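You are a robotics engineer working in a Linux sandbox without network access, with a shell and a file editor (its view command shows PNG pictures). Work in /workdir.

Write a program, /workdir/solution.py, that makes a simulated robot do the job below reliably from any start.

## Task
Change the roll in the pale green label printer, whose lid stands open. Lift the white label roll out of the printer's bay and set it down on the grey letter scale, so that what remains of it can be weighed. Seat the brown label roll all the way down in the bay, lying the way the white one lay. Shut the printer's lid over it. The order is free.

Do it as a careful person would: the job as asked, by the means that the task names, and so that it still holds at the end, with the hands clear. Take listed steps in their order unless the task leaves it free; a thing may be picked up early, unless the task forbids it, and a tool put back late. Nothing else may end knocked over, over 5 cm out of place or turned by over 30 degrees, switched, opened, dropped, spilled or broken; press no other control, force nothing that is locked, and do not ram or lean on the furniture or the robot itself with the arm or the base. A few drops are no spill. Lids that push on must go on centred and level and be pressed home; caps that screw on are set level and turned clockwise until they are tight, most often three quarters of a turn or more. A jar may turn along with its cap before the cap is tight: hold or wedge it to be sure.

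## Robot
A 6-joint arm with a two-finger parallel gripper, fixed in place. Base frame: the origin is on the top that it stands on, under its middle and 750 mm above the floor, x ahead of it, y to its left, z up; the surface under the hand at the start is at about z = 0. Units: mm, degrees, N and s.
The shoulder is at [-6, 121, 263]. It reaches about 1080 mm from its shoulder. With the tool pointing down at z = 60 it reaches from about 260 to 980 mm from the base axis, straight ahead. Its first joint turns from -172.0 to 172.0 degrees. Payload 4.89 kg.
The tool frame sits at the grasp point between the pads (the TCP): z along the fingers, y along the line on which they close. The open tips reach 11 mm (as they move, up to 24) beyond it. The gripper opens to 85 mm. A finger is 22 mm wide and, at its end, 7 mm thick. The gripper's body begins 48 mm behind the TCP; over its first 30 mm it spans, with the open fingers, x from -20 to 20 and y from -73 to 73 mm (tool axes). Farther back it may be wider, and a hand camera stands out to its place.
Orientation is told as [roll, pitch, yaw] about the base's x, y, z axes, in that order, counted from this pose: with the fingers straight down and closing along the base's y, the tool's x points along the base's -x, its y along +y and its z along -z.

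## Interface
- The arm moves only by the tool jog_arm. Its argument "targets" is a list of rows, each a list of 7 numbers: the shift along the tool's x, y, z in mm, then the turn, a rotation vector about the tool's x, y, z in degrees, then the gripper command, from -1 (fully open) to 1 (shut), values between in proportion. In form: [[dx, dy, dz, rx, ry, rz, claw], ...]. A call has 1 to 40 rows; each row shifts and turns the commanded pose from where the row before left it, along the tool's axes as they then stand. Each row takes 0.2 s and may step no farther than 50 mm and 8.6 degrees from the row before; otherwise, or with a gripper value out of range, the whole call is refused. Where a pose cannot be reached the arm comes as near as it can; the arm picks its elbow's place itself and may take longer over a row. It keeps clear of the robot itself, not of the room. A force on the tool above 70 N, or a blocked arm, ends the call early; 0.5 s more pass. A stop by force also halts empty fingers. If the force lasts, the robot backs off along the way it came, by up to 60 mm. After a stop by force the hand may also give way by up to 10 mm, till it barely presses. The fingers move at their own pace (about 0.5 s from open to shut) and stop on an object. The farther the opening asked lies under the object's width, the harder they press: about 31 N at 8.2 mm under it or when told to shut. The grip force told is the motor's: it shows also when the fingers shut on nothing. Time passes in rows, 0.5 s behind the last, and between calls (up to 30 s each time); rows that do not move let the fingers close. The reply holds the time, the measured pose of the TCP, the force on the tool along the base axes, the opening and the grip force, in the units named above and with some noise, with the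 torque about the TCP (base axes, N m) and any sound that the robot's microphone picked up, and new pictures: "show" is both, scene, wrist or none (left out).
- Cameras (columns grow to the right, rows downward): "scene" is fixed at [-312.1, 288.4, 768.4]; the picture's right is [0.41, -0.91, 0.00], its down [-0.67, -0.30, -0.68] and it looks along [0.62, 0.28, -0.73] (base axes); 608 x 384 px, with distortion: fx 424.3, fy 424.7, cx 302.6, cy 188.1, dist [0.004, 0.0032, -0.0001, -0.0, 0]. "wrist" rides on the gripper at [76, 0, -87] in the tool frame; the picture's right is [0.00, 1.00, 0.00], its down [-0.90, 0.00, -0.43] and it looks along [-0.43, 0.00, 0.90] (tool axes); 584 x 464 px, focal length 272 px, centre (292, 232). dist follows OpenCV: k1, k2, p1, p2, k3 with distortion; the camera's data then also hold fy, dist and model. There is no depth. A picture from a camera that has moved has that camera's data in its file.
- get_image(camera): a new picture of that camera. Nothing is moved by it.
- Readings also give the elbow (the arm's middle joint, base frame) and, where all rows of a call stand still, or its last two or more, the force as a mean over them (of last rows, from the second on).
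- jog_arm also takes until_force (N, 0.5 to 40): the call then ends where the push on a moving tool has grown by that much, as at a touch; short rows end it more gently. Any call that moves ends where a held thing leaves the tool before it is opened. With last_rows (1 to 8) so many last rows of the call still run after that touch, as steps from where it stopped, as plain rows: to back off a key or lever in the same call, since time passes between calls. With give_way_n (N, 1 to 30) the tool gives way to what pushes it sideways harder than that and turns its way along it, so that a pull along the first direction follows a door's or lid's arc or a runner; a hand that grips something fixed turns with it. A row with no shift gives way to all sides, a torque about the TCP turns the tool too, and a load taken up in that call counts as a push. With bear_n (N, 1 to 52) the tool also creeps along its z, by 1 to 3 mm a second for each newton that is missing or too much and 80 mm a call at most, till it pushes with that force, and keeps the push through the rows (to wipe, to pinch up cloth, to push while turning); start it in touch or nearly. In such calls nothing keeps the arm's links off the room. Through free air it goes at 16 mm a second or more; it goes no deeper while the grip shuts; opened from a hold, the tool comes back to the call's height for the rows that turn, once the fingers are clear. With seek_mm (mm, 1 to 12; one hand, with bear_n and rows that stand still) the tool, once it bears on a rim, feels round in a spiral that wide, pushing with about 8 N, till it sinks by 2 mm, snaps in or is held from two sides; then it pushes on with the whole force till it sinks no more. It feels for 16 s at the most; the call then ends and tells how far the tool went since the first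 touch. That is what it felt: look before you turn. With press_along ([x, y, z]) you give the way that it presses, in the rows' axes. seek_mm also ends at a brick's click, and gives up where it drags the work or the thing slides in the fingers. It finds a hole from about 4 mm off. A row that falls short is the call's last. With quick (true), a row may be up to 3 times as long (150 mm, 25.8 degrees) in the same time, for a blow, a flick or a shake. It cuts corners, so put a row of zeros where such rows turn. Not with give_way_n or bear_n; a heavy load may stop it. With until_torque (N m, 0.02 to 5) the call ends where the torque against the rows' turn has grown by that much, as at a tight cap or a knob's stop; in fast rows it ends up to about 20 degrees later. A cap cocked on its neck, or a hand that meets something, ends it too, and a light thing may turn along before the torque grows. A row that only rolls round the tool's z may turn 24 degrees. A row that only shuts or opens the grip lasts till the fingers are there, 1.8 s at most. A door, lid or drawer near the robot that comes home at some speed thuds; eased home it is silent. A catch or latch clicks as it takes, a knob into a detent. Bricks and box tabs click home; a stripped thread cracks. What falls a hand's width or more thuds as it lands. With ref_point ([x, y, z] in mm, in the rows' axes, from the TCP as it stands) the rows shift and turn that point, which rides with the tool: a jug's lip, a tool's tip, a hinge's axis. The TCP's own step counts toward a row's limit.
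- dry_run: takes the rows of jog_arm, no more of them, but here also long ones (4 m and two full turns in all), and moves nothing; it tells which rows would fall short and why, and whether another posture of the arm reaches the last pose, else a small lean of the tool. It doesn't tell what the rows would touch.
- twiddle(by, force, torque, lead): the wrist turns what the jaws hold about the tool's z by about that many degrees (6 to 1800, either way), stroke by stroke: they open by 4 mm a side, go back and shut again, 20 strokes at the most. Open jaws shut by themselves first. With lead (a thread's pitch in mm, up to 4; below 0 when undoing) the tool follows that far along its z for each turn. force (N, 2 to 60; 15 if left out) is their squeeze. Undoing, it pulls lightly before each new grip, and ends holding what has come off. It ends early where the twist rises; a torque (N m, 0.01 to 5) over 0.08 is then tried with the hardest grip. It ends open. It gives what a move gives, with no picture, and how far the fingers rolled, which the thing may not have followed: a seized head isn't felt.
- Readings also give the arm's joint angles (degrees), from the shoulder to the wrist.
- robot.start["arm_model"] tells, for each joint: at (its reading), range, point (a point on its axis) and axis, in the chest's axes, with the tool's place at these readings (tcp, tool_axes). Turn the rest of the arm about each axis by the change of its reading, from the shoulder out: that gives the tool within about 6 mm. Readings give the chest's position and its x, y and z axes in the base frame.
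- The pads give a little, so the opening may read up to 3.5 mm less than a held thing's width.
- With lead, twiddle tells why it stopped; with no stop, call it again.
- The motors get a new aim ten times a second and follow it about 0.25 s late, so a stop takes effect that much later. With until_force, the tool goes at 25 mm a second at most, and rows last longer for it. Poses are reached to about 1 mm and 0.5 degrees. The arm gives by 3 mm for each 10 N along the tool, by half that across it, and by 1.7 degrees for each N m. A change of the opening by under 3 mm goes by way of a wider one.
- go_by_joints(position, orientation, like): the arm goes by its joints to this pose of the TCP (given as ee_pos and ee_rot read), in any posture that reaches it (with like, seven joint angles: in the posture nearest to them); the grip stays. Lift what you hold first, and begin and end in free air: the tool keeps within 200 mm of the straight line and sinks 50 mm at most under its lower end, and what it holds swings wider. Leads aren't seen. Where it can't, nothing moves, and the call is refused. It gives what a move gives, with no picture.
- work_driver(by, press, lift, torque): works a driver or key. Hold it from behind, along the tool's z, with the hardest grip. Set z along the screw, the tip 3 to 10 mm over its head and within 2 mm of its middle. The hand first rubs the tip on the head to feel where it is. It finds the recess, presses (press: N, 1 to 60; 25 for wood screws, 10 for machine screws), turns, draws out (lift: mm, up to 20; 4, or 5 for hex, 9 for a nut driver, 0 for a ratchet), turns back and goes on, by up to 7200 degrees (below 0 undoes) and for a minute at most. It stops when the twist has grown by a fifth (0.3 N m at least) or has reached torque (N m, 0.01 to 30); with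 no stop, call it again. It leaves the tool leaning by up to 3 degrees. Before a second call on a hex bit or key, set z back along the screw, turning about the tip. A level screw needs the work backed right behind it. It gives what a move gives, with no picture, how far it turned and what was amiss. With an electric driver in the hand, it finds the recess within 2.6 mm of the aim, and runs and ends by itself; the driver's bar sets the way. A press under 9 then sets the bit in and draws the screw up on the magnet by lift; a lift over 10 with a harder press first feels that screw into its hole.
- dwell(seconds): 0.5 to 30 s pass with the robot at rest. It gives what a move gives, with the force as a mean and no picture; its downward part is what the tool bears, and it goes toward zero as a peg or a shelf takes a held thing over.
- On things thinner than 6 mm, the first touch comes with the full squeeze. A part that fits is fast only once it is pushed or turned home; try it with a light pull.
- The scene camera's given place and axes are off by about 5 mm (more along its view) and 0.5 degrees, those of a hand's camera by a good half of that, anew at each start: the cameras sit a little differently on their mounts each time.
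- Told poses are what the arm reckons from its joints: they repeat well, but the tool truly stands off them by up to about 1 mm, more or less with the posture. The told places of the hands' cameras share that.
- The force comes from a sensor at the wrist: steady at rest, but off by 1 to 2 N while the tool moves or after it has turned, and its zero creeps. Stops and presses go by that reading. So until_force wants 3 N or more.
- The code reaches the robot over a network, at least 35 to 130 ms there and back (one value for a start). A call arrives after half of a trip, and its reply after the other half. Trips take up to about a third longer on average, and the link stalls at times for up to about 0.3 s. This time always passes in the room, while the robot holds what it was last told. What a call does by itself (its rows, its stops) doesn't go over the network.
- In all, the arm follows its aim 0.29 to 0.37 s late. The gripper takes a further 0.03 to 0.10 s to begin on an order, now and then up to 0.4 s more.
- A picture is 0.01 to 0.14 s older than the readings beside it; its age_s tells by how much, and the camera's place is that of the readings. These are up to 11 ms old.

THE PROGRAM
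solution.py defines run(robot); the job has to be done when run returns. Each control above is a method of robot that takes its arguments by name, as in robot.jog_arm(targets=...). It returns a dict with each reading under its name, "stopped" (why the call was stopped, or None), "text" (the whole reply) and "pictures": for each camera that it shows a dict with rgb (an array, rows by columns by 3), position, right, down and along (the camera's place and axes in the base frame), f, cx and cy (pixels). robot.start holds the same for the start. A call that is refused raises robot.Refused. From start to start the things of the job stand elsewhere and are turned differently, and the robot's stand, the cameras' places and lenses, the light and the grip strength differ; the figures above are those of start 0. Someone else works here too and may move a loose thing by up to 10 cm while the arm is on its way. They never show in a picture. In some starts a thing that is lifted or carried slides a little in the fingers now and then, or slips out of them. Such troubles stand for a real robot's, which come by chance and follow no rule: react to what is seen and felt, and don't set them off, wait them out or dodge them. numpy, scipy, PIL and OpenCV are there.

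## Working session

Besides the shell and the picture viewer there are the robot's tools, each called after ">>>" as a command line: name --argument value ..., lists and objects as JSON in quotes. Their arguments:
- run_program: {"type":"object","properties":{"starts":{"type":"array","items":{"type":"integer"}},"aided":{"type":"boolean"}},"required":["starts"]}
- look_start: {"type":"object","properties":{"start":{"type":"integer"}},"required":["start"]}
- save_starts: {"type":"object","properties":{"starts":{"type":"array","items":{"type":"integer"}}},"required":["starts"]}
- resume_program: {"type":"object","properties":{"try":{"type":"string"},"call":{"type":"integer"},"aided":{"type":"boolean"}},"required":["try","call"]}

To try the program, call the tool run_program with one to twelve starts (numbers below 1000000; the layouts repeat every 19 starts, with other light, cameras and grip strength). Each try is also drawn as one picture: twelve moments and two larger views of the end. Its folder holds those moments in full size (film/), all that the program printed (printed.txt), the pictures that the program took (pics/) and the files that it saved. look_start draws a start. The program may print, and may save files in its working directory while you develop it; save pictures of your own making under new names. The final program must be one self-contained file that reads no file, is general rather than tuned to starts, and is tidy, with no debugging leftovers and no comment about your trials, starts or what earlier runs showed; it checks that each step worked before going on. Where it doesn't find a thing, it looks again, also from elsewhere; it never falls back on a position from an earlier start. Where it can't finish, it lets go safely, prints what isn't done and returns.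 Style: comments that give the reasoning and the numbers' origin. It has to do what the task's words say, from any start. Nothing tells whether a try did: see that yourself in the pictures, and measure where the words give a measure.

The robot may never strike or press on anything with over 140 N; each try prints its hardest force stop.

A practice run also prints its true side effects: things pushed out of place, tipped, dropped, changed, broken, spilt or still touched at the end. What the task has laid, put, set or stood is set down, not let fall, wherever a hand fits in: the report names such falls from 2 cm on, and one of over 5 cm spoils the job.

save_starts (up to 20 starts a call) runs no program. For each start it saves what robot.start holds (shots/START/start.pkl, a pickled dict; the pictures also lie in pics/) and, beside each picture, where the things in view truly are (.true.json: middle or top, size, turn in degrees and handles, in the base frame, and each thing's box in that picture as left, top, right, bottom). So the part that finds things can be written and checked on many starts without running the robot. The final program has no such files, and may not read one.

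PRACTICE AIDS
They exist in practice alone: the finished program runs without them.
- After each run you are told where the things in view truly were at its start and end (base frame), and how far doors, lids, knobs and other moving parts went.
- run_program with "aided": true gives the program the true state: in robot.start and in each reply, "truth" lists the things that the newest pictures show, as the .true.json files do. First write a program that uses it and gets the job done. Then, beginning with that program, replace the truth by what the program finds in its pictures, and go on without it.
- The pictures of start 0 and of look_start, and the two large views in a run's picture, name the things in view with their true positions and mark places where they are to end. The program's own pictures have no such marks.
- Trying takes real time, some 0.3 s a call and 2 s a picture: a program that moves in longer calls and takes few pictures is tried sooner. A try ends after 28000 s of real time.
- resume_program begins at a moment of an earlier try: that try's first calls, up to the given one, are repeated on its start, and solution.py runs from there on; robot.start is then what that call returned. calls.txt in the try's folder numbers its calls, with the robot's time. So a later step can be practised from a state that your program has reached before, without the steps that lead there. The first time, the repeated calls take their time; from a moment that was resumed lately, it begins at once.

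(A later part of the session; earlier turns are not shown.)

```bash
        Views of the printer from several sides and heights give the camera's true mount."""
        self.find(PRINTER)
        stations = [((-20, 0, 250), 75, 15), ((-20, 0, 250), -75, 15), ((20, 0, 250), 0, 0), ((0, 0, 155), 0, 0)]
        views, states = [], []
        for station in stations:
            if self.arm.reaches(self.by_printer(*station)):
                self.arm.move(self.by_printer(*station))
                views.append(self.look())
                states.append(self.recognise(views[-1], PRINTER, self.printer))
                if states[-1] is None:
                    raise Trouble("the printer does not show where it was")
        if len(views) < 3:
            raise Trouble("the printer is out of reach")
        fit, mount = fit_mount(views, states)
        if fit.support < 0.8:
            raise Trouble("the views of the printer do not agree")
        self.known[PRINTER.name], self.mount, self.overhead = fit.state, mount, []
        self.find(SCALE)
        self.known[WHITE_ROLL.name] = np.array([*self.printer[:2], SEAT_HEIGHT, self.printer[3], 0])

    def place_on_pan(self):
        """The hand's attitude and the roll's place on the pan. For a far scale the
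        hand leans outwards about the axle, and stops a little short of the middle."""
        radius, bearing = self.arm.polar(place(standing_frame(self.scale), PAN_MIDDLE))
        for lean, short in ((0, 0), (10, 0), (20, 0), (27, 10), (33, 20), (40, 25), (45, 30)):
            attitude = hand_pose((0, 0, 0), bearing, lean)
            # With 20 of reach to spare, the elbow stays bent.
            spare = self.arm.from_polar(radius - short + 20, bearing, SCALE_TOP + ROLL_RADIUS)
            if self.arm.reaches(*self.route(self.holding(attitude, spare))):
                return attitude, self.arm.from_polar(radius - short, bearing, SCALE_TOP)
        raise Missing("the scale is out of reach")

    def white_roll_on_pan(self):
        scale, roll = self.find(SCALE), self.find(WHITE_ROLL)
        x, y, z = relative(scale, roll[:3]) - PAN_MIDDLE
        return max(abs(x), abs(y)) < PAN_HALF - ROLL_RADIUS and abs(z - ROLL_RADIUS) < 7

    def weigh_white_roll(self):
        self.fetch(WHITE_ROLL, SCALE)
        self.carry_to(*self.place_on_pan())
        self.set_down(SCALE_TOP)
        if not self.white_roll_on_pan():
            raise Trouble("the white roll does not lie on the pan")

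    def lower_into_forks(self, nudge):
        """Tells whether the axle went into the slots; on the prongs it stops 10 to 12 higher."""
        def with_axle_at(height):
            return self.holding(self.by_printer((0, 0, 0)), place(standing_frame(self.printer), (nudge, 0, height)))

        clear = PRONG_TOP + AXLE_RADIUS + 8
        self.look_at_held_roll()
        self.arm.move(with_axle_at(max(self.held_at[2] - 10, clear)), step=WARY)
        if not self.arm.feel(with_axle_at(clear), step=WARY):
            self.arm.feel(with_axle_at(SEAT_HEIGHT - 6), step=CREEP)
        if relative(self.printer, self.held_at)[2] < PRONG_TOP - 2:
            return True
        self.arm.move(shifted(self.arm.aim, (0, 0, 20)), step=2 * WARY)
        return False

    def seat_brown_roll(self):
        if self.in_bay(self.known[WHITE_ROLL.name]):
            raise Missing("the white roll is still in the bay")
        self.fetch(BROWN_ROLL, PRINTER)
        if not self.over_printer(self.held_at):
            side = np.copysign(BESIDE_PRINTER, relative(self.printer, self.held_at)[1])
            gate = self.by_printer((STRIP, side, 0))
            self.carry_to(gate, gate[:3, 3])
        way = [(0, 0, 0)] if self.in_bay(self.held_at) else [(STRIP, 0, 0), (0, 0, 0)]
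        self.carry(self.by_printer((0, 0, 0)), *place(standing_frame(self.printer), way))
        # Each nudge moves on by about the slots' play.
        if not any(self.lower_into_forks(nudge) for nudge in (0, 0, 1.5, -1.5, 3, -3)):
            raise Trouble("the brown roll's axle did not enter the forks")
        self.known[BROWN_ROLL.name] = np.array([*self.held_at, self.printer[3], 0])
        self.let_go()
        printer, roll = self.find(PRINTER), self.find(BROWN_ROLL)
        # Beside a fork, an axle end lies 12 off: 6 at the middle, and 10 degrees askew.
        off = [*relative(printer, roll[:3]) - (0, 0, SEAT_HEIGHT), wrap(roll[3] - printer[3], 180), roll[4]]
        if (np.abs(off) > (4, 7, 5, 5, 5)).any():
            raise Trouble("the brown roll does not lie down in the forks")

    def shut_lid(self):
        """The hinge holds the lid at any angle, so it is pushed all the way: by
        the two fingertips, one on each side of the tab, 70 from the hinge."""
        def pushing(angle):
            contact = place(frame(HINGE, pitch=angle), (-70, 0, LID_HALF_THICKNESS))
            # The fingers' front edges touch, 11 ahead of their middle.
            return self.by_printer(contact + (11, 0, tip_reach(WORK_OPENING)))

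        angle = self.find(PRINTER)[4]
        self.arm.set_opening(WORK_OPENING)
        behind = shifted(pushing(angle), standing_frame(self.printer)[:3, 0] * 20)
        self.travel(shifted(behind, (0, 0, 40)))
        arc = [pushing(a) for a in np.arange(angle, 8, -8)]
        if self.arm.feel(behind, *arc, pushing(8), step=5, force=12):
            raise Trouble("the lid did not swing freely")
        self.arm.feel(pushing(-6), step=CREEP / 2, force=8)     # eased home
        gap = self.arm.pose[2, 3] - pushing(0)[2, 3]
        self.printer[4] = np.degrees(gap / 70)
        if self.find(PRINTER)[4] > 3 or gap > 4:
            raise Trouble("the lid is not shut")

    def check_scale(self):
        """A roll can roll off, or be moved, while the rest is done."""
        if not self.white_roll_on_pan():
            self.weigh_white_roll()

    def withdraw(self):
        self.arm.move(at_height(self.arm.aim, max(TRAVEL_HEIGHT, self.arm.aim[2, 3])))

    def attempt(self, step):
        """Run a step, each time with the hand empty and clear, until it has
        worked; tells whether it did."""
        tries = 0.0
        while tries < TRIES:
            try:
                if self.arm.held:
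                    self.put_aside()
                elif self.arm.opening < WORK_OPENING - 3:
                    self.let_go()
                self.withdraw()
                step()
                return True
            except Trouble as trouble:
                print(trouble)
                if isinstance(trouble, Slipped):
                    self.known[trouble.kind.name] = np.array([*self.held_at[:2], ROLL_RADIUS, 0, 0])
                tries += {Slipped: 0.25, Missing: TRIES}.get(type(trouble), 1)
        return False


def run(robot):
    job = Job(robot)
    weighed = seated = shut = False
    if job.attempt(job.take_bearings):
        weighed = job.attempt(job.weigh_white_roll)
        seated = job.attempt(job.seat_brown_roll)
        shut = seated and job.attempt(job.shut_lid)
        weighed = weighed and job.attempt(job.check_scale)
    job.attempt(job.withdraw)
    for done, what in ((weighed, "white roll on the scale"), (seated, "brown roll seated"), (shut, "lid shut")):
        print(f"{'done' if done else 'NOT done'}: {what}")
EOF
python3 - <<'EOF'
p='/workdir/dev/p1_vision.py'; s=open(p).read(); s=s.replace('import itertools\n','import copy\nimport itertools\n'); open(p,'w').write(s)
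p='/workdir/dev/p2_arm.py'; s=open(p).read(); s=s.replace('''def backed_off(''','''def tilt_of(pose):
    return np.degrees(np.arccos(np.clip(-pose[2, 2], -1, 1)))


def backed_off('''); open(p,'w').write(s)
EOF
cat > dev/p9_log.py <<'EOF'


# ===== development logging (not part of the final program)
import pickle as _pk, traceback as _tb, sys as _sys, builtins as _b
_run, _measure, _fm, _cg, _lh, _carry = run, Job.measure, fit_mount, Job.choose_grip, Job.look_at_held_roll, Job.carry
_fit = fit_outline
_L = {'n': 0}
def _log(*a):
    if 'f' in _L: _b.print(*a, file=_L['f'], flush=True)
def print(*a):
    _b.print(*a); _log('PRINT', *a)
_TN = {'printer': 'label printer lid', 'scale': 'letter scale pan', 'brown roll': 'kraft label roll', 'white roll': 'white label roll'}
_vi = View.__init__
def _vinit(self, picture, mount=None, hand=()):
    _vi(self, picture, mount, hand); _L['n'] += 1; self.id = _L['n']; self.truth = _L.get('truth')
    p = dict(picture); p['rgb'] = cv2.imencode('.png', p['rgb'])[1]
    _L['views'][self.id] = (p, mount, hand, self.truth, _L['last'])
View.__init__ = _vinit
def fit_outline(views, kind, guess, spread):
    f = _fit(views, kind, guess, spread)
    _L['fits'].append(('', [v.id for v in views], kind.name, np.array(guess, float), f.state.copy(), np.array([f.support])))
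    return f
def _truth(kind):
    t = [x for x in (_L.get('truth') or []) if x['name'] == _TN[kind.name]]
    return [t[0].get(q) for q in ('pivot' if kind is PRINTER else 'centre', 'top', 'yaw', 'foot_top_z', 'now') if q in t[0]] if t else ''
def _m(self, views, kind, *guesses):
    n = len(_L['fits']); r = _measure(self, views, kind, *guesses); fs = _L['fits'][n:]; f = max(fs, key=lambda f: f[5][0])
    who = '<'.join(x.name for x in _tb.extract_stack()[-2:-5:-1])
    _log('  FIT', who, f[1], kind.name, 'NONE' if r is None else 'ok', np.round(f[4] if r is None else r, 1).tolist(), 'sup', [round(float(g[5][0]), 2) for g in fs[:5]], round(f[5][0], 2), _truth(kind))
    return r
Job.measure = _m
def fit_mount(views, states):
    r = _fm(views, states); _log('  MOUNT', np.round(r[0].state, 2), round(r[0].support, 2), np.round(r[1], 2), _truth(PRINTER)); return r
def _c(self, roll):
    g = _cg(self, roll); _log('  GRIP', g, 'rel', np.round(relative(self.printer, roll[:3]), 1), round(wrap(roll[3] - self.printer[3], 180), 1), round(roll[4], 1))
    _L['charts'].append(([v.id for v in self.overhead], self.printer.copy(), self.scale.copy(), roll.copy())); return g
Job.choose_grip = _c
def _h(self):
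    try: _lh(self)
    finally: _log('  HELD', np.round(self.in_hand[:3, 3], 1), np.round(self.held_at, 1), _truth(BROWN_ROLL))
Job.look_at_held_roll = _h
_ji = Job.__init__
def _jinit(self, robot): _ji(self, robot); _L['job'] = self
Job.__init__ = _jinit
class _Robot:
    def __init__(s, r): s.r = r; s.start = r.start; s.Refused = r.Refused; s.n = 0
    def __getattr__(s, name):
        def call(**k):
            o = getattr(s.r, name)(**k); s.n += 1
            if o.get('pictures'): _L['truth'] = o.get('truth')
            if 'ee_pos' in o:
                _L['last'] = {q: o[q] for q in ('ee_pos', 'ee_rot', 'width')}
                who = '<'.join([x.name for x in _tb.extract_stack()[-3::-1] if x.name[0] not in '<_'][:3])
                j = _L['job']; rel = np.round(relative(j.printer, o['ee_pos'])).astype(int).tolist() if j.known else o['ee_pos']
                _log(s.n, who, 't', o['time_s'], rel, o['ee_rot'], 'F', o['ft_force'], 'w', o['width'], o['finger_force'], o.get('heard', ''), (o['stopped'] or '')[:50])
            elif name == 'dry_run' and 'short' in o['text']: _log(s.n, 'dry', o['text'][:90])
            return o
        return call
def run(robot):
    _L.update(f=open('log.txt', 'w'), views={}, fits=[], charts=[], n=0, last=None)
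    try: _run(_Robot(robot))
    finally: _pk.dump((_L['views'], _L['fits'], _L['charts']), open('views.pkl', 'wb'))
EOF
bash dev/build.sh && cat > /tmp/t1.py <<'EOF'
import sys,time; sys.path.insert(0,'/workdir/dev')
from lv import *
for run,ids in (('009_start0',[9,10,11,12]),('009_start7',[3,4,5,6])):
    view,F=load(run); vs=[view(i) for i in ids]; sts=[]
    for v in vs:
        t=time.time(); sg=sightings(v,PRINTER); f=fit_outline([v],PRINTER,sg[0][1],PRINTER.spread) if sg else fit_outline([v],PRINTER,sts[-1],PRINTER.spread); sts.append(f.state); print(len(sg),np.round(f.state,1),f.support,v.desk_light,time.time()-t)
    print(fit_mount(vs,sts))
view,F=load('009_start0')
for ids,near in (([19,20],(369,870)),([20,21],(300,800))):
    vs=[view(i) for i in ids]; t=time.time(); gs=roll_guesses(vs,WHITE_ROLL,near,130); print(time.time()-t,[v.desk_light for v in vs])
    for g in gs: f=fit_outline(vs,WHITE_ROLL,g,WHITE_ROLL.spread); print(g,np.round(f.state,1),round(f.support,2))
    print(time.time()-t)
EOF
python3 /tmp/t1.py
```

```text
1 [ 6.730e+01  6.456e+02  1.200e+00 -2.000e-01  1.056e+02] 1.0 72.14234 0.8672356605529785
1 [ 6.580e+01  6.539e+02  1.000e+00 -3.000e-01  1.055e+02] 0.9925373134328358 61.638123 0.7751073837280273
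1 [ 6.430e+01  6.488e+02  2.800e+00 -2.000e-01  1.051e+02] 0.9926470588235294 65.5387 0.7252039909362793
1 [ 6.430e+01  6.487e+02  2.800e+00 -2.000e-01  1.066e+02] 0.98989898989899 67.88343 0.7117345333099365
(Fit(state=array([ 6.78040679e+01,  6.50181348e+02, -3.99165994e-01,  5.10982203e-01,
        1.05163670e+02]), support=np.float64(0.9265680775114737)), array([ 0.74127356,  1.63457726,  4.22886401, -0.65290066,  0.25944867,
       -0.07400269]))
1 [ 6.850e+01  7.526e+02 -4.200e+00 -2.000e-01  1.060e+02] 1.0 61.193573 0.6364538669586182
1 [ 6.970e+01  7.482e+02 -4.100e+00 -3.000e-01  1.060e+02] 1.0 51.150402 0.6119852066040039
1 [ 6.950e+01  7.512e+02 -4.000e+00 -1.000e-01  1.056e+02] 1.0 43.99159 0.5126667022705078
1 [ 6.990e+01  7.512e+02 -3.600e+00 -2.000e-01  1.061e+02] 0.9949748743718593 48.688457 0.5779979228973389
(Fit(state=array([ 6.86894255e+01,  7.50248618e+02,  6.85088562e-02, -4.52657652e-01,
        1.05436795e+02]), support=np.float64(0.9348659003831418)), array([-0.9303689 ,  0.16105553, -4.16406831,  0.22999603, -0.02118449,
       -0.1452454 ]))
3.2195708751678467 [np.float32(78.71906), np.float32(66.09884)]
[367. 872.  42.  75.   0.] [3.676e+02 8.691e+02 4.260e+01 7.440e+01 2.000e-01] 0.96
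[375. 880.  24.  60. -25.] [ 3.677e+02  8.692e+02  4.230e+01  7.420e+01 -2.000e-01] 0.96
[371. 876.  33.  90.  25.] [367.1 869.2  42.6  75.1   1.4] 0.97
[363. 852.  64. 165. -25.] [359.8 844.3  76.7 164.5 -32.5] 0.59
[371. 880.  24.  75.  25.] [3.675e+02 8.691e+02 4.270e+01 7.440e+01 2.000e-01] 0.97
[371. 876.  33.  30. -59.] [369.1 876.   26.4  23.9 -59.3] 0.53
[367. 868.  42.  15. -59.] [369.  875.8  26.8  23.9 -59.4] 0.52
[375. 880.  24.  60.   0.] [3.676e+02 8.692e+02 4.240e+01 7.440e+01 1.000e-01] 0.96
[375. 880.  24.  45. -25.] [ 3.677e+02  8.692e+02  4.230e+01  7.410e+01 -3.000e-01] 0.97
[371. 876.  33.  90.   0.] [3.675e+02 8.690e+02 4.270e+01 7.450e+01 3.000e-01] 0.97
3.726020574569702
2.6040821075439453 [np.float32(66.09884), np.float32(73.112686)]
[370. 878.  33.  75.   0.] [3.676e+02 8.693e+02 4.220e+01 7.430e+01 4.000e-01] 0.97
[374. 882.  24.  60. -25.] [ 3.679e+02  8.692e+02  4.220e+01  7.400e+01 -4.000e-01] 0.94
[374. 882.  24.  90.  25.] [3.677e+02 8.692e+02 4.220e+01 7.440e+01 2.000e-01] 0.97
[370. 870.  42.  60.   0.] [ 3.679e+02  8.693e+02  4.210e+01  7.400e+01 -3.000e-01] 0.97
[374. 874.  33.  45. -25.] [ 3.679e+02  8.692e+02  4.220e+01  7.400e+01 -4.000e-01] 0.94
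[366. 862.  52.  15. -59.] [368.5 875.1  28.8  20.6 -60.1] 0.54
[366. 870.  42.  30. -59.] [368.4 875.   29.1  20.5 -60.2] 0.55
[370. 874.  33.  75.  25.] [3.675e+02 8.690e+02 4.260e+01 7.430e+01 3.000e-01] 0.95
[362. 850.  64. 165. -25.] [362.  852.4  83.6 165.3 -45. ] 0.51
[374. 882.  24. 105.  25.] [373.2 875.7  31.  126.8  50.5] 0.56
3.1642515659332275
```

```bash
cd /workdir && wc -l dev/*.py && cat dev/build.sh && cat dev/p1_vision.py
```

```text
   43 dev/base.py
   25 dev/cam.py
   22 dev/e1.py
   36 dev/e2.py
   21 dev/e3.py
   23 dev/e4.py
    5 dev/e5.py
   67 dev/geo.py
   30 dev/lv.py
   14 dev/mont.py
  500 dev/p1_vision.py
  267 dev/p2_arm.py
  443 dev/p3_job.py
   62 dev/p9_log.py
   15 dev/show.py
   25 dev/t_scene.py
   16 dev/x1.py
 1614 total
cd /workdir; if [ "$1" = final ]; then cat dev/p1_vision.py dev/p2_arm.py dev/p3_job.py > solution.py; else cat dev/p1_vision.py dev/p2_arm.py dev/p3_job.py dev/p9_log.py $1 > solution.py; fi; python3 -c "import solution"; rm -rf __pycache__
"""Change the roll in the label printer.

The white roll goes from the bay onto the letter scale, the brown roll goes
into the bay's forks, and the lid is pushed shut.

Things are found by colour and silhouette, then measured by fitting their
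outlines in the hand camera's pictures. Rolls are held by their flat ends,
above the axle: across the diameter the hand's knuckles would meet the lid.
They are carried low and over bare desk, where a fall does no harm; a roll that
slips is looked for and picked up again, however it has come to lie.

Units are mm, degrees and N. Poses are 4 x 4 matrices in the base frame.
"""
import copy
import itertools
from collections import namedtuple
from typing import Callable, NamedTuple

import cv2
import numpy as np
from scipy import ndimage, sparse
from scipy.optimize import least_squares
from scipy.sparse.csgraph import dijkstra
from scipy.spatial.transform import Rotation

# ------------------------------------------------------------------ dimensions
# These are the things' own measured sizes; where they stand is always seen.

# Roll: origin in its middle, y along the axle.
ROLL_RADIUS = 23.8
ROLL_WIDTH = 52.2
AXLE_RADIUS = 4.0
AXLE_LENGTH = 76.0

# Printer: origin on the desk under the seated roll, x towards the hinge.
PRINTER_FRONT = -103.3
PRINTER_BACK = 45.3
PRINTER_SIDE = 51.6
PRINTER_TOP = 69.6
DECK_BACK = -40.7               # where the deck with the keys ends and the bay begins
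KEYS = [(-81.0, -25.0, 71.0), (-81.0, 25.0, 71.0)]
SEAT_HEIGHT = 34.0              # of the axle, down in the forks
PRONG_TOP = 42.0                # the forks' slots are 11 wide: 1.5 of play each way
HINGE = np.array([46.5, 0.0, 73.0])
LID_LENGTH = 86.0
LID_TAB_END = 102.0             # a tab, 34 wide, overhangs the lid's free edge
LID_HALF_THICKNESS = 2.5
LID_OPEN = 105.0
LID_BACK = 72.0                 # the open lid leans out to here

# Scale: origin on the desk under its middle, display and tare key towards -x.
SCALE_HALF = np.array([110.0, 85.0])
SCALE_CORNER = 20.0
SCALE_TOP = 18.0
TARE_KEY = (-86.0, -55.0, 18.0)
DIGITS = [(-86.0, -9.0, 18.0), (-86.0, 9.0, 18.0)]
PAN_MIDDLE = np.array([18.0, 0.0, SCALE_TOP])   # the free pan lies behind the display
PAN_HALF = 70.0

# Hand: how far the fingertips reach beyond the TCP at each opening.
OPENINGS = [0.0, 52.0, 66.0, 85.0]
TIP_REACH = [23.6, 20.0, 16.7, 10.5]
CAMERA_IN_TOOL = np.array([76.0, 0.0, -87.0])


# -------------------------------------------------------------------- geometry
def frame(position=(0.0, 0.0, 0.0), yaw=0.0, pitch=0.0, roll=0.0):
    pose = np.eye(4)
    pose[:3, :3] = Rotation.from_euler("xyz", [roll, pitch, yaw], degrees=True).as_matrix()
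    pose[:3, 3] = position
    return pose


def place(pose, points):
    return np.asarray(points, float) @ pose[:3, :3].T + pose[:3, 3]


def shifted(pose, by):
    return frame(by) @ pose


def unit(vectors):
    return vectors / np.linalg.norm(vectors, axis=-1, keepdims=True)


def wrap(angle, period=360.0):
    return (angle + period / 2) % period - period / 2


def ramp(value, low, high):
    return np.clip((value - low) / (high - low), 0.0, 1.0)


def box(xs, ys, zs):
    return np.array(list(itertools.product(xs, ys, zs)), float)


def cylinder(radius, length):
    angles = np.radians(np.arange(0, 360, 7.5))
    return np.array([(radius * np.cos(a), y, radius * np.sin(a))
                     for y in (-length / 2, length / 2) for a in angles])


def tip_reach(opening):
    return float(np.interp(opening, OPENINGS, TIP_REACH))


def finger_parts(opening):
    """Convex pieces that enclose the fingers and their links, in the tool frame."""
    inner, tip = opening / 2, tip_reach(opening)
    pad = box((-12, 12), (inner, inner + 12), (tip - 40, tip))
    link = np.vstack([box((-20, 20), (inner, inner + 28), (tip - 38,)),
                      box((-20, 20), (10, 73), (-48, -78))])
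    return [part * (1, side, 1) for part in (pad, link) for side in (-1, 1)]


# ---------------------------------------------------------------- what is sought
# A thing's state is (x, y, z, yaw, extra). The extra is the lid's angle for
# the printer and the axle's slope for a roll.
ROLL_SHAPE = cylinder(ROLL_RADIUS, ROLL_WIDTH)
AXLE_SHAPE = cylinder(AXLE_RADIUS, AXLE_LENGTH)
SIDES = (-PRINTER_SIDE, PRINTER_SIDE)
BODY_SHAPE = box((PRINTER_FRONT, PRINTER_BACK), SIDES, (0, PRINTER_TOP))
DECK_SHAPE = box((PRINTER_FRONT, DECK_BACK), SIDES, (PRINTER_TOP,))
LID_SHAPE = box((-LID_LENGTH, 0), SIDES, (-LID_HALF_THICKNESS, LID_HALF_THICKNESS))
SCALE_SHAPE = np.array([(*((SCALE_HALF - SCALE_CORNER) * np.sign(way) + SCALE_CORNER * way), SCALE_TOP)
                        for way in (np.array([np.cos(a), np.sin(a)])
                                    for a in np.radians(np.arange(7.5, 360, 15)))])


def standing_frame(state):
    return frame(state[:3], yaw=state[3])


def roll_frame(state):
    return frame(state[:3], yaw=state[3], roll=state[4])


def relative(state, points):
    """Points of the base frame in a standing thing's own."""
    return place(np.linalg.inv(standing_frame(state)), points)


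def lid_frame(printer):
    return standing_frame(printer) @ frame(HINGE, pitch=printer[4])


def printer_parts(state):
    body = standing_frame(state)
    return [place(body, DECK_SHAPE), place(body, BODY_SHAPE), place(lid_frame(state), LID_SHAPE)]


def roll_parts(state):
    return [place(roll_frame(state), ROLL_SHAPE)]


def scale_parts(state):
    return [place(standing_frame(state), SCALE_SHAPE)]


# Against the grey desk, the printer's greenness is 0.10 to 0.18 and the brown
# roll's warmth 0.4 to 0.8; the ramps lie about halfway to neutral.
def pale_green(view):
    return ramp(view.greenness / np.sqrt(view.headroom), 0.035, 0.075) * ramp(view.warmth, 0.4, 0.25)


def brown(view):
    return ramp(view.warmth / view.headroom, 0.2, 0.35) * ramp(abs(view.greenness - 0.04), 0.18, 0.12)


def colourless(view):
    return ramp(abs(view.warmth), 0.4, 0.25) * ramp(abs(view.greenness), 0.10, 0.06)


def white(view):
    """Grey things are up to twice as bright as the desk, white ones about three times."""
    return colourless(view) * ramp(view.light / view.desk_light, 1.7, 2.3)


class Kind(NamedTuple):
    name: str
    parts: Callable             # state -> convex parts in the base frame
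    colour: Callable            # view -> how well each pixel's colour suits
    usual: tuple                # its state, but for place and turn
    spread: tuple               # how far a first guess at the state may be off
    heights: tuple              # between these its origin can lie
    least_support: float        # share of its first part's outline that must show as edges
    middle: float = 0.0         # height of its silhouette's middle over the origin
    period: int = 360           # turn after which it looks the same
    marks: tuple = ()           # dark spots that tell front from back
    dark_edges: float = 0.0     # weight of edges where it is darker than its ground


PRINTER = Kind("printer", printer_parts, pale_green, usual=(0, 0, 0, 0, LID_OPEN), spread=(10, 10, 1, 3, 3),
               heights=(-12, 12), least_support=0.65, middle=60.0, marks=KEYS)
SCALE = Kind("scale", scale_parts, colourless, usual=(0, 0, 0, 0, 0), spread=(10, 10, 0.5, 3, 0),
             heights=(-8, 8), least_support=0.6, middle=SCALE_TOP, marks=[TARE_KEY, *DIGITS])
BROWN_ROLL = Kind("brown roll", roll_parts, brown, usual=(0, 0, ROLL_RADIUS, 0, 0), spread=(10, 10, 10, 8, 8),
                  heights=(14, 112), least_support=0.7, period=180)
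WHITE_ROLL = BROWN_ROLL._replace(name="white roll", colour=white, dark_edges=0.7)


# ---------------------------------------------------------------------- seeing
class View:
    """A picture with its camera. For the hand camera, `mount` corrects the told
    camera pose (shift and turn in its own axes) and `hand` masks the fingers."""

    def __init__(self, picture, mount=None, hand=()):
        self.focal = np.array([picture["f"], picture.get("fy", picture["f"])])
        self.centre = np.array([picture["cx"], picture["cy"]]) - 0.5    # as array indices
        self.told = np.eye(4)
        self.told[:3] = np.column_stack([picture[key] for key in ("right", "down", "along", "position")])
        self.set_mount(np.zeros(6) if mount is None else mount)

        rgb = np.ascontiguousarray(picture["rgb"])
        if picture.get("dist") is not None:
            matrix = np.diag([*self.focal, 1.0])
            matrix[:2, 2] = self.centre
            rgb = cv2.undistort(rgb, matrix, np.asarray(picture["dist"], float))
        self.rgb = rgb.astype(np.float32)
        self.free = np.ones(rgb.shape[:2], bool)
        self.hide(hand)
        self._take_out_cast()

    def _take_out_cast(self):
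        """The desk is dark grey and fills much of any picture: its tint is the cast."""
        soft = cv2.GaussianBlur(self.rgb, (0, 0), 0.8) + 1.0
        self.light = soft.mean(axis=2)
        # Near white, colours and cast wash out: this share of them is left.
        self.headroom = np.clip((262 - self.light) / 70, 0.2, 1.0)
        self.burnt_out = self.light > 235
        tint = soft / self.light[..., None]
        rows, columns = np.indices(self.light.shape)
        on_desk = self.on_plane(np.dstack([columns, rows]), 0.0)
        greyish = (self.free & (np.ptp(tint, axis=2) < 0.35) & (self.light > 12) & (self.light < 200)
                   & (np.linalg.norm(on_desk, axis=2) < 1200))
        self.desk_light = np.median(self.light[greyish if greyish.any() else self.free])
        if greyish.any():
            cast = np.median(tint[greyish & (self.light <= self.desk_light)], axis=0)
            tint = tint / cast ** self.headroom[..., None]
        red, green, blue = np.moveaxis(tint, 2, 0)
        self.greenness = green - (red + blue) / 2
        self.warmth = red - blue

    def set_mount(self, mount):
        self.pose = self.told @ frame(mount[:3], *mount[3:])

    def project(self, points):
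        seen = (np.asarray(points) - self.pose[:3, 3]) @ self.pose[:3, :3]
        return self.centre + self.focal * seen[..., :2] / np.maximum(seen[..., 2:], 10.0)

    def on_plane(self, pixels, height):
        slopes = (np.asarray(pixels) - self.centre) / self.focal
        rays = slopes @ self.pose[:3, :2].T + self.pose[:3, 2]
        return self.pose[:3, 3] + rays * (height - self.pose[2, 3]) / np.minimum(rays[..., 2:], -1e-3)

    def silhouette(self, parts, corner, shape):
        mask = np.zeros(shape, np.uint8)
        for part in parts:
            sixteenths = np.round((self.project(part) - corner) * 16).astype(np.int32)
            cv2.fillConvexPoly(mask, cv2.convexHull(sixteenths), 1, shift=4)
        return mask.astype(bool)

    def hide(self, parts):
        self.free &= ~self.silhouette(parts, (0, 0), self.free.shape)

    def shows(self, pixels):
        return sample(self.free, pixels, order=0, mode="constant")

    def paint(self, kind):
        """How much light of the kind's colour each pixel holds."""
        return kind.colour(self) * self.light


def sample(image, pixels, order=1, mode="nearest"):
    return ndimage.map_coordinates(image, [pixels[..., 1], pixels[..., 0]], order=order, mode=mode)


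def match_blob(view, kind, state, blob, window):
    """Turn and shift the kind's silhouette onto a blob. Gives (score, state);
    the score is their overlap, less 0.1 if no dark mark is in its place."""
    corner = np.array([window[1].start, window[0].start])
    solid = ndimage.binary_fill_holes(blob)
    holes = cv2.dilate((solid & ~blob).astype(np.uint8), np.ones((5, 5), np.uint8))
    telling = solid | (view.free & ~view.burnt_out)[window]

    def drawn(trial):
        return view.silhouette(kind.parts(trial), corner, blob.shape) & telling

    def spot(mask):
        return view.on_plane(np.argwhere(mask).mean(axis=0)[::-1] + corner, state[2] + kind.middle)[:2]

    def scored(trial):
        mask = drawn(trial)
        score = (mask & solid).sum() / (mask | solid).sum()
        if kind.marks:
            marks = view.project(place(standing_frame(trial), kind.marks)) - corner
            score -= 0.1 * (1 - sample(holes, marks, order=0, mode="constant").mean())
        return score, trial

    def best(trials):
        return max(map(scored, trials), key=lambda entry: entry[0])

    target, turned = spot(solid), []
    for yaw in range(0, kind.period, 15):
        trial = np.array([*state[:3], yaw, state[4]])
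        mask = drawn(trial)
        if mask.any():
            trial[:2] += target - spot(mask)
        turned.append(trial)
    score, state = best(turned)
    if score > 0.45:
        moves = np.vstack([np.zeros(5), np.eye(5)[[0, 1, 3]], -np.eye(5)[[0, 1, 3]]])
        for step in (8, 8, 4, 4, 4, 2, 2, 2, 1, 1):
            score, state = best(state + step * moves)
    return score, state


def blending(blob, paint, free):
    """The share of a band round the blob that has its colour too or is out of
    sight. It tells a whole thing from a floor tile or a part of something larger."""
    distance = ndimage.distance_transform_edt(~np.pad(ndimage.binary_fill_holes(blob), 8))
    alike = np.pad((paint > 0.6 * np.median(paint[blob])) | ~free, 8, constant_values=1)
    return alike[(distance > 3) & (distance < 7)].mean()


def sightings(view, kind, like=None):
    """Everything in the view that could be of this kind, as (score, state), best
    first. Blobs are cut at many brightnesses, as the light is not known."""
    usual = np.array(kind.usual if like is None else like, float)
    paint, found = view.paint(kind) * view.free, []
    for level in (20, 30, 42, 56, 72, 90, 110, 130, 150, 170, 190, 210, 230):
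        mask = cv2.morphologyEx((paint > level).astype(np.uint8), cv2.MORPH_OPEN, np.ones((3, 3), np.uint8))
        count, labels, stats, middles = cv2.connectedComponentsWithStats(mask, connectivity=4)
        for label in range(1, count):
            left, top, width, height, area = stats[label]
            state = usual.copy()
            state[:2] = view.on_plane(middles[label], usual[2] + kind.middle)[:2]
            if area < 60 or np.hypot(*state[:2]) > 1250:        # specks, or far out of reach
                continue
            outline = cv2.convexHull(view.project(np.vstack(kind.parts(state))).astype(np.float32))
            if not 0.3 < area / max(cv2.contourArea(outline), 1.0) < 1.7:
                continue
            margin = max(width, height) // 2
            window = np.s_[max(top - margin, 0):top + height + margin,
                           max(left - margin, 0):left + width + margin]
            blob = labels[window] == label
            score, state = match_blob(view, kind, state, blob, window)
            found.append((score - 0.5 * blending(blob, paint[window], view.free[window]), state))
    distinct = []
    for score, state in sorted(found, key=lambda entry: -entry[0]):
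        if score > 0.55 and all(np.hypot(*(state - other)[:2]) > 30 for _, other in distinct):
            distinct.append((score, state))
    return distinct


def edge_maps(view):
    """For eight directions, how clear an edge runs that way within two pixels."""
    down, right = np.gradient(view.light)
    strength, direction = ramp(np.hypot(down, right), 2, 8) * view.free, np.arctan2(right, -down)
    return np.array([ndimage.maximum_filter(strength * np.cos(direction - way) ** 4, 5)
                     for way in np.arange(8) * np.pi / 8])


def outline_scores(view, maps, middles, axle):
    """How well edges trace the outline of a roll at each of the middles."""
    sight = middles - view.pose[:3, 3]
    side = unit(np.cross(sight, axle))
    away, corners = np.cross(axle, side), []
    for end in (1, -1):
        # Round the half of this end's rim that bulges out, then along one flank.
        face = end * axle * ROLL_WIDTH / 2
        bulge = -np.sign((sight + face) @ face)[:, None] * away
        corners += [face + ROLL_RADIUS * (end * np.cos(a) * side + np.sin(a) * bulge)
                    for a in np.radians([0, 45, 75, 105, 135])]
        corners += [face * share - end * ROLL_RADIUS * side for share in (1, 0.6, 0.2, -0.2, -0.6)]
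    corners = view.project(middles + np.array(corners))
    sides = np.roll(corners, -1, axis=0) - corners
    ways = np.round(np.arctan2(sides[..., 1], sides[..., 0]) * 8 / np.pi) % 8
    columns, rows = np.moveaxis(corners + sides / 2, 2, 0)
    return ndimage.map_coordinates(maps, [ways, rows, columns], order=0).mean(axis=0)


def has_colour(views, kind, middles):
    return np.all([sample(cv2.blur(kind.colour(view), (15, 15)), view.project(middles)) > 0.5
                   for view in views], axis=0)


def roll_guesses(views, kind, near, within):
    """The likeliest states of a roll near a point, best first. This goes by edges,
    as the white roll makes no blob on the pale pan. A roll lies flat, leans on an
    edge, or stands on its rim and the axle's end, which makes a slope of 59."""
    steps = np.arange(-within, within, 4.0)
    # Its middle's height on the desk, in the bay, on the pan, askew, and on the printer.
    middles = box(near[0] + steps, near[1] + steps, (24, 33, 42, 52, 64, 94))
    middles = middles[has_colour(views, kind, middles)]
    if not len(middles):
        return []
    maps, guesses = [edge_maps(view) for view in views], []
    for yaw, slope in itertools.product(range(0, 180, 15), (0, 25, -25, 59, -59)):
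        axle = frame(yaw=yaw, roll=slope)[:3, 1]
        scores = np.mean([outline_scores(view, edges, middles, axle) for view, edges in zip(views, maps)], axis=0)
        guesses.append((scores.max(), np.array([*middles[scores.argmax()], yaw, slope])))
    return [state for _, state in sorted(guesses, key=lambda entry: -entry[0])[:10]]


Edges = namedtuple("Edges", "first second share normal pixel clear")


def find_edges(view, kind, part, reach):
    """Walk round a convex part's outline and seek, up to `reach` pixels to
    either side, the step where the part's colour ends. Hidden stretches are left out."""
    corners = view.project(part)
    hull = cv2.convexHull(corners.astype(np.float32), returnPoints=False)[:, 0]
    sides = corners[np.roll(hull, -1)] - corners[hull]
    lengths = np.linalg.norm(sides, axis=1) + 1e-9
    starts = np.r_[0, np.cumsum(lengths)]
    along = np.linspace(0, starts[-1], int(np.clip(starts[-1] / 3, 30, 300)), endpoint=False)
    side = np.searchsorted(starts, along, "right") - 1
    share = ((along - starts[side]) / lengths[side])[:, None]
    points = corners[hull[side]] + share * sides[side]
    normals = sides[side, ::-1] * (1, -1) / lengths[side, None]

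    offsets = np.arange(-reach, reach + 0.01, 0.25)

    def across(image, outwards):
        return sample(image, points[:, None] + normals[:, None] * (offsets + outwards)[:, None])

    step = np.linalg.norm([across(view.rgb[..., c], -0.75) - across(view.rgb[..., c], 0.75)
                           for c in range(3)], axis=0)
    paint = np.where(view.burnt_out, view.light, view.paint(kind))
    inside, outside = across(paint, -2.0), across(paint, 2.0)
    ends_here = np.maximum(ramp((inside - outside) / (inside + 10), 0.03, 0.15), kind.dark_edges)
    # The square root keeps a bright edge far off from outbidding a dim one close by.
    merit = np.sqrt(step) * ends_here * (1 - 0.3 * (offsets / (reach + 3)) ** 2)
    peak = merit.argmax(axis=1)
    clear = (merit.max(axis=1) > 4.0) & (peak > 0) & (peak < len(offsets) - 1)
    pixels = points + normals * offsets[peak, None]
    seen = view.shows(points + 3 * normals) & view.shows(points - 3 * normals)
    return Edges(*(values[seen] for values in
                   (hull[side], np.roll(hull, -1)[side], share, normals, pixels, clear)))


def edge_errors(view, parts, edges):
    """For each part, how many pixels its outline lies off the edges found for it."""
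    errors = []
    for part, found in zip(parts, edges):
        corners = view.project(part)
        points = corners[found.first] * (1 - found.share) + corners[found.second] * found.share
        errors.append(((points - found.pixel) * found.normal).sum(axis=1)[found.clear])
    return errors


def misfit(views, parts, edges, tolerance):
    """Residuals under Cauchy's loss, since some edges belong to other things."""
    off = np.concatenate([errors for view, found in zip(views, edges)
                          for errors in edge_errors(view, parts, found)]) / tolerance
    return np.sign(off) * np.sqrt(np.log1p(off ** 2))


def solve(residuals, guess, spread):
    """Least squares; `spread` says how far each number of the guess may be off."""
    change = least_squares(lambda change: np.r_[residuals(guess + change * spread), change],
                           np.zeros(len(guess)), max_nfev=20).x
    return guess + change * spread


Fit = namedtuple("Fit", "state support")


def fit_outline(views, kind, guess, spread):
    """Fit the state to the outlines in all views. Support is the share of the
    first part's visible outline that then lies on an edge."""
    state = np.array(guess, float)
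    for reach in (8, 5, 3, 2):
        edges = [[find_edges(view, kind, part, reach) for part in kind.parts(state)] for view in views]
        state = solve(lambda trial: misfit(views, kind.parts(trial), edges, reach / 4), state, np.array(spread))
    on_edge = sum((abs(edge_errors(view, kind.parts(state), found)[0]) < 1.2).sum()
                  for view, found in zip(views, edges))
    return Fit(state, on_edge / sum(max(len(found[0].clear), 30) for found in edges))


def fit_mount(views, printers):
    """The printer's state and the hand camera's mount that make views from
    several sides agree; `printers` are the states that each view gives alone."""
    edges = [[find_edges(view, PRINTER, part, 3) for part in printer_parts(state)]
             for view, state in zip(views, printers)]

    def residuals(values, tolerance):
        for view in views:
            view.set_mount(values[5:])
        return misfit(views, printer_parts(values[:5]), edges, tolerance)

    # The printer stands on the desk; the camera sits about 3 mm and 0.3 degrees off.
    values = np.r_[printers[-1] * (1, 1, 0, 1, 1), np.zeros(6)]
    spread = np.array([10, 10, 0.1, 3, 3, 3, 3, 4, 0.3, 0.3, 0.3])
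    for tolerance in (4, 0.5):
        values = solve(lambda trial: residuals(trial, tolerance), values, spread)
    agreement = np.mean(abs(residuals(values, 1.0)) < 1)
    return Fit(values[:5], agreement), values[5:]
```

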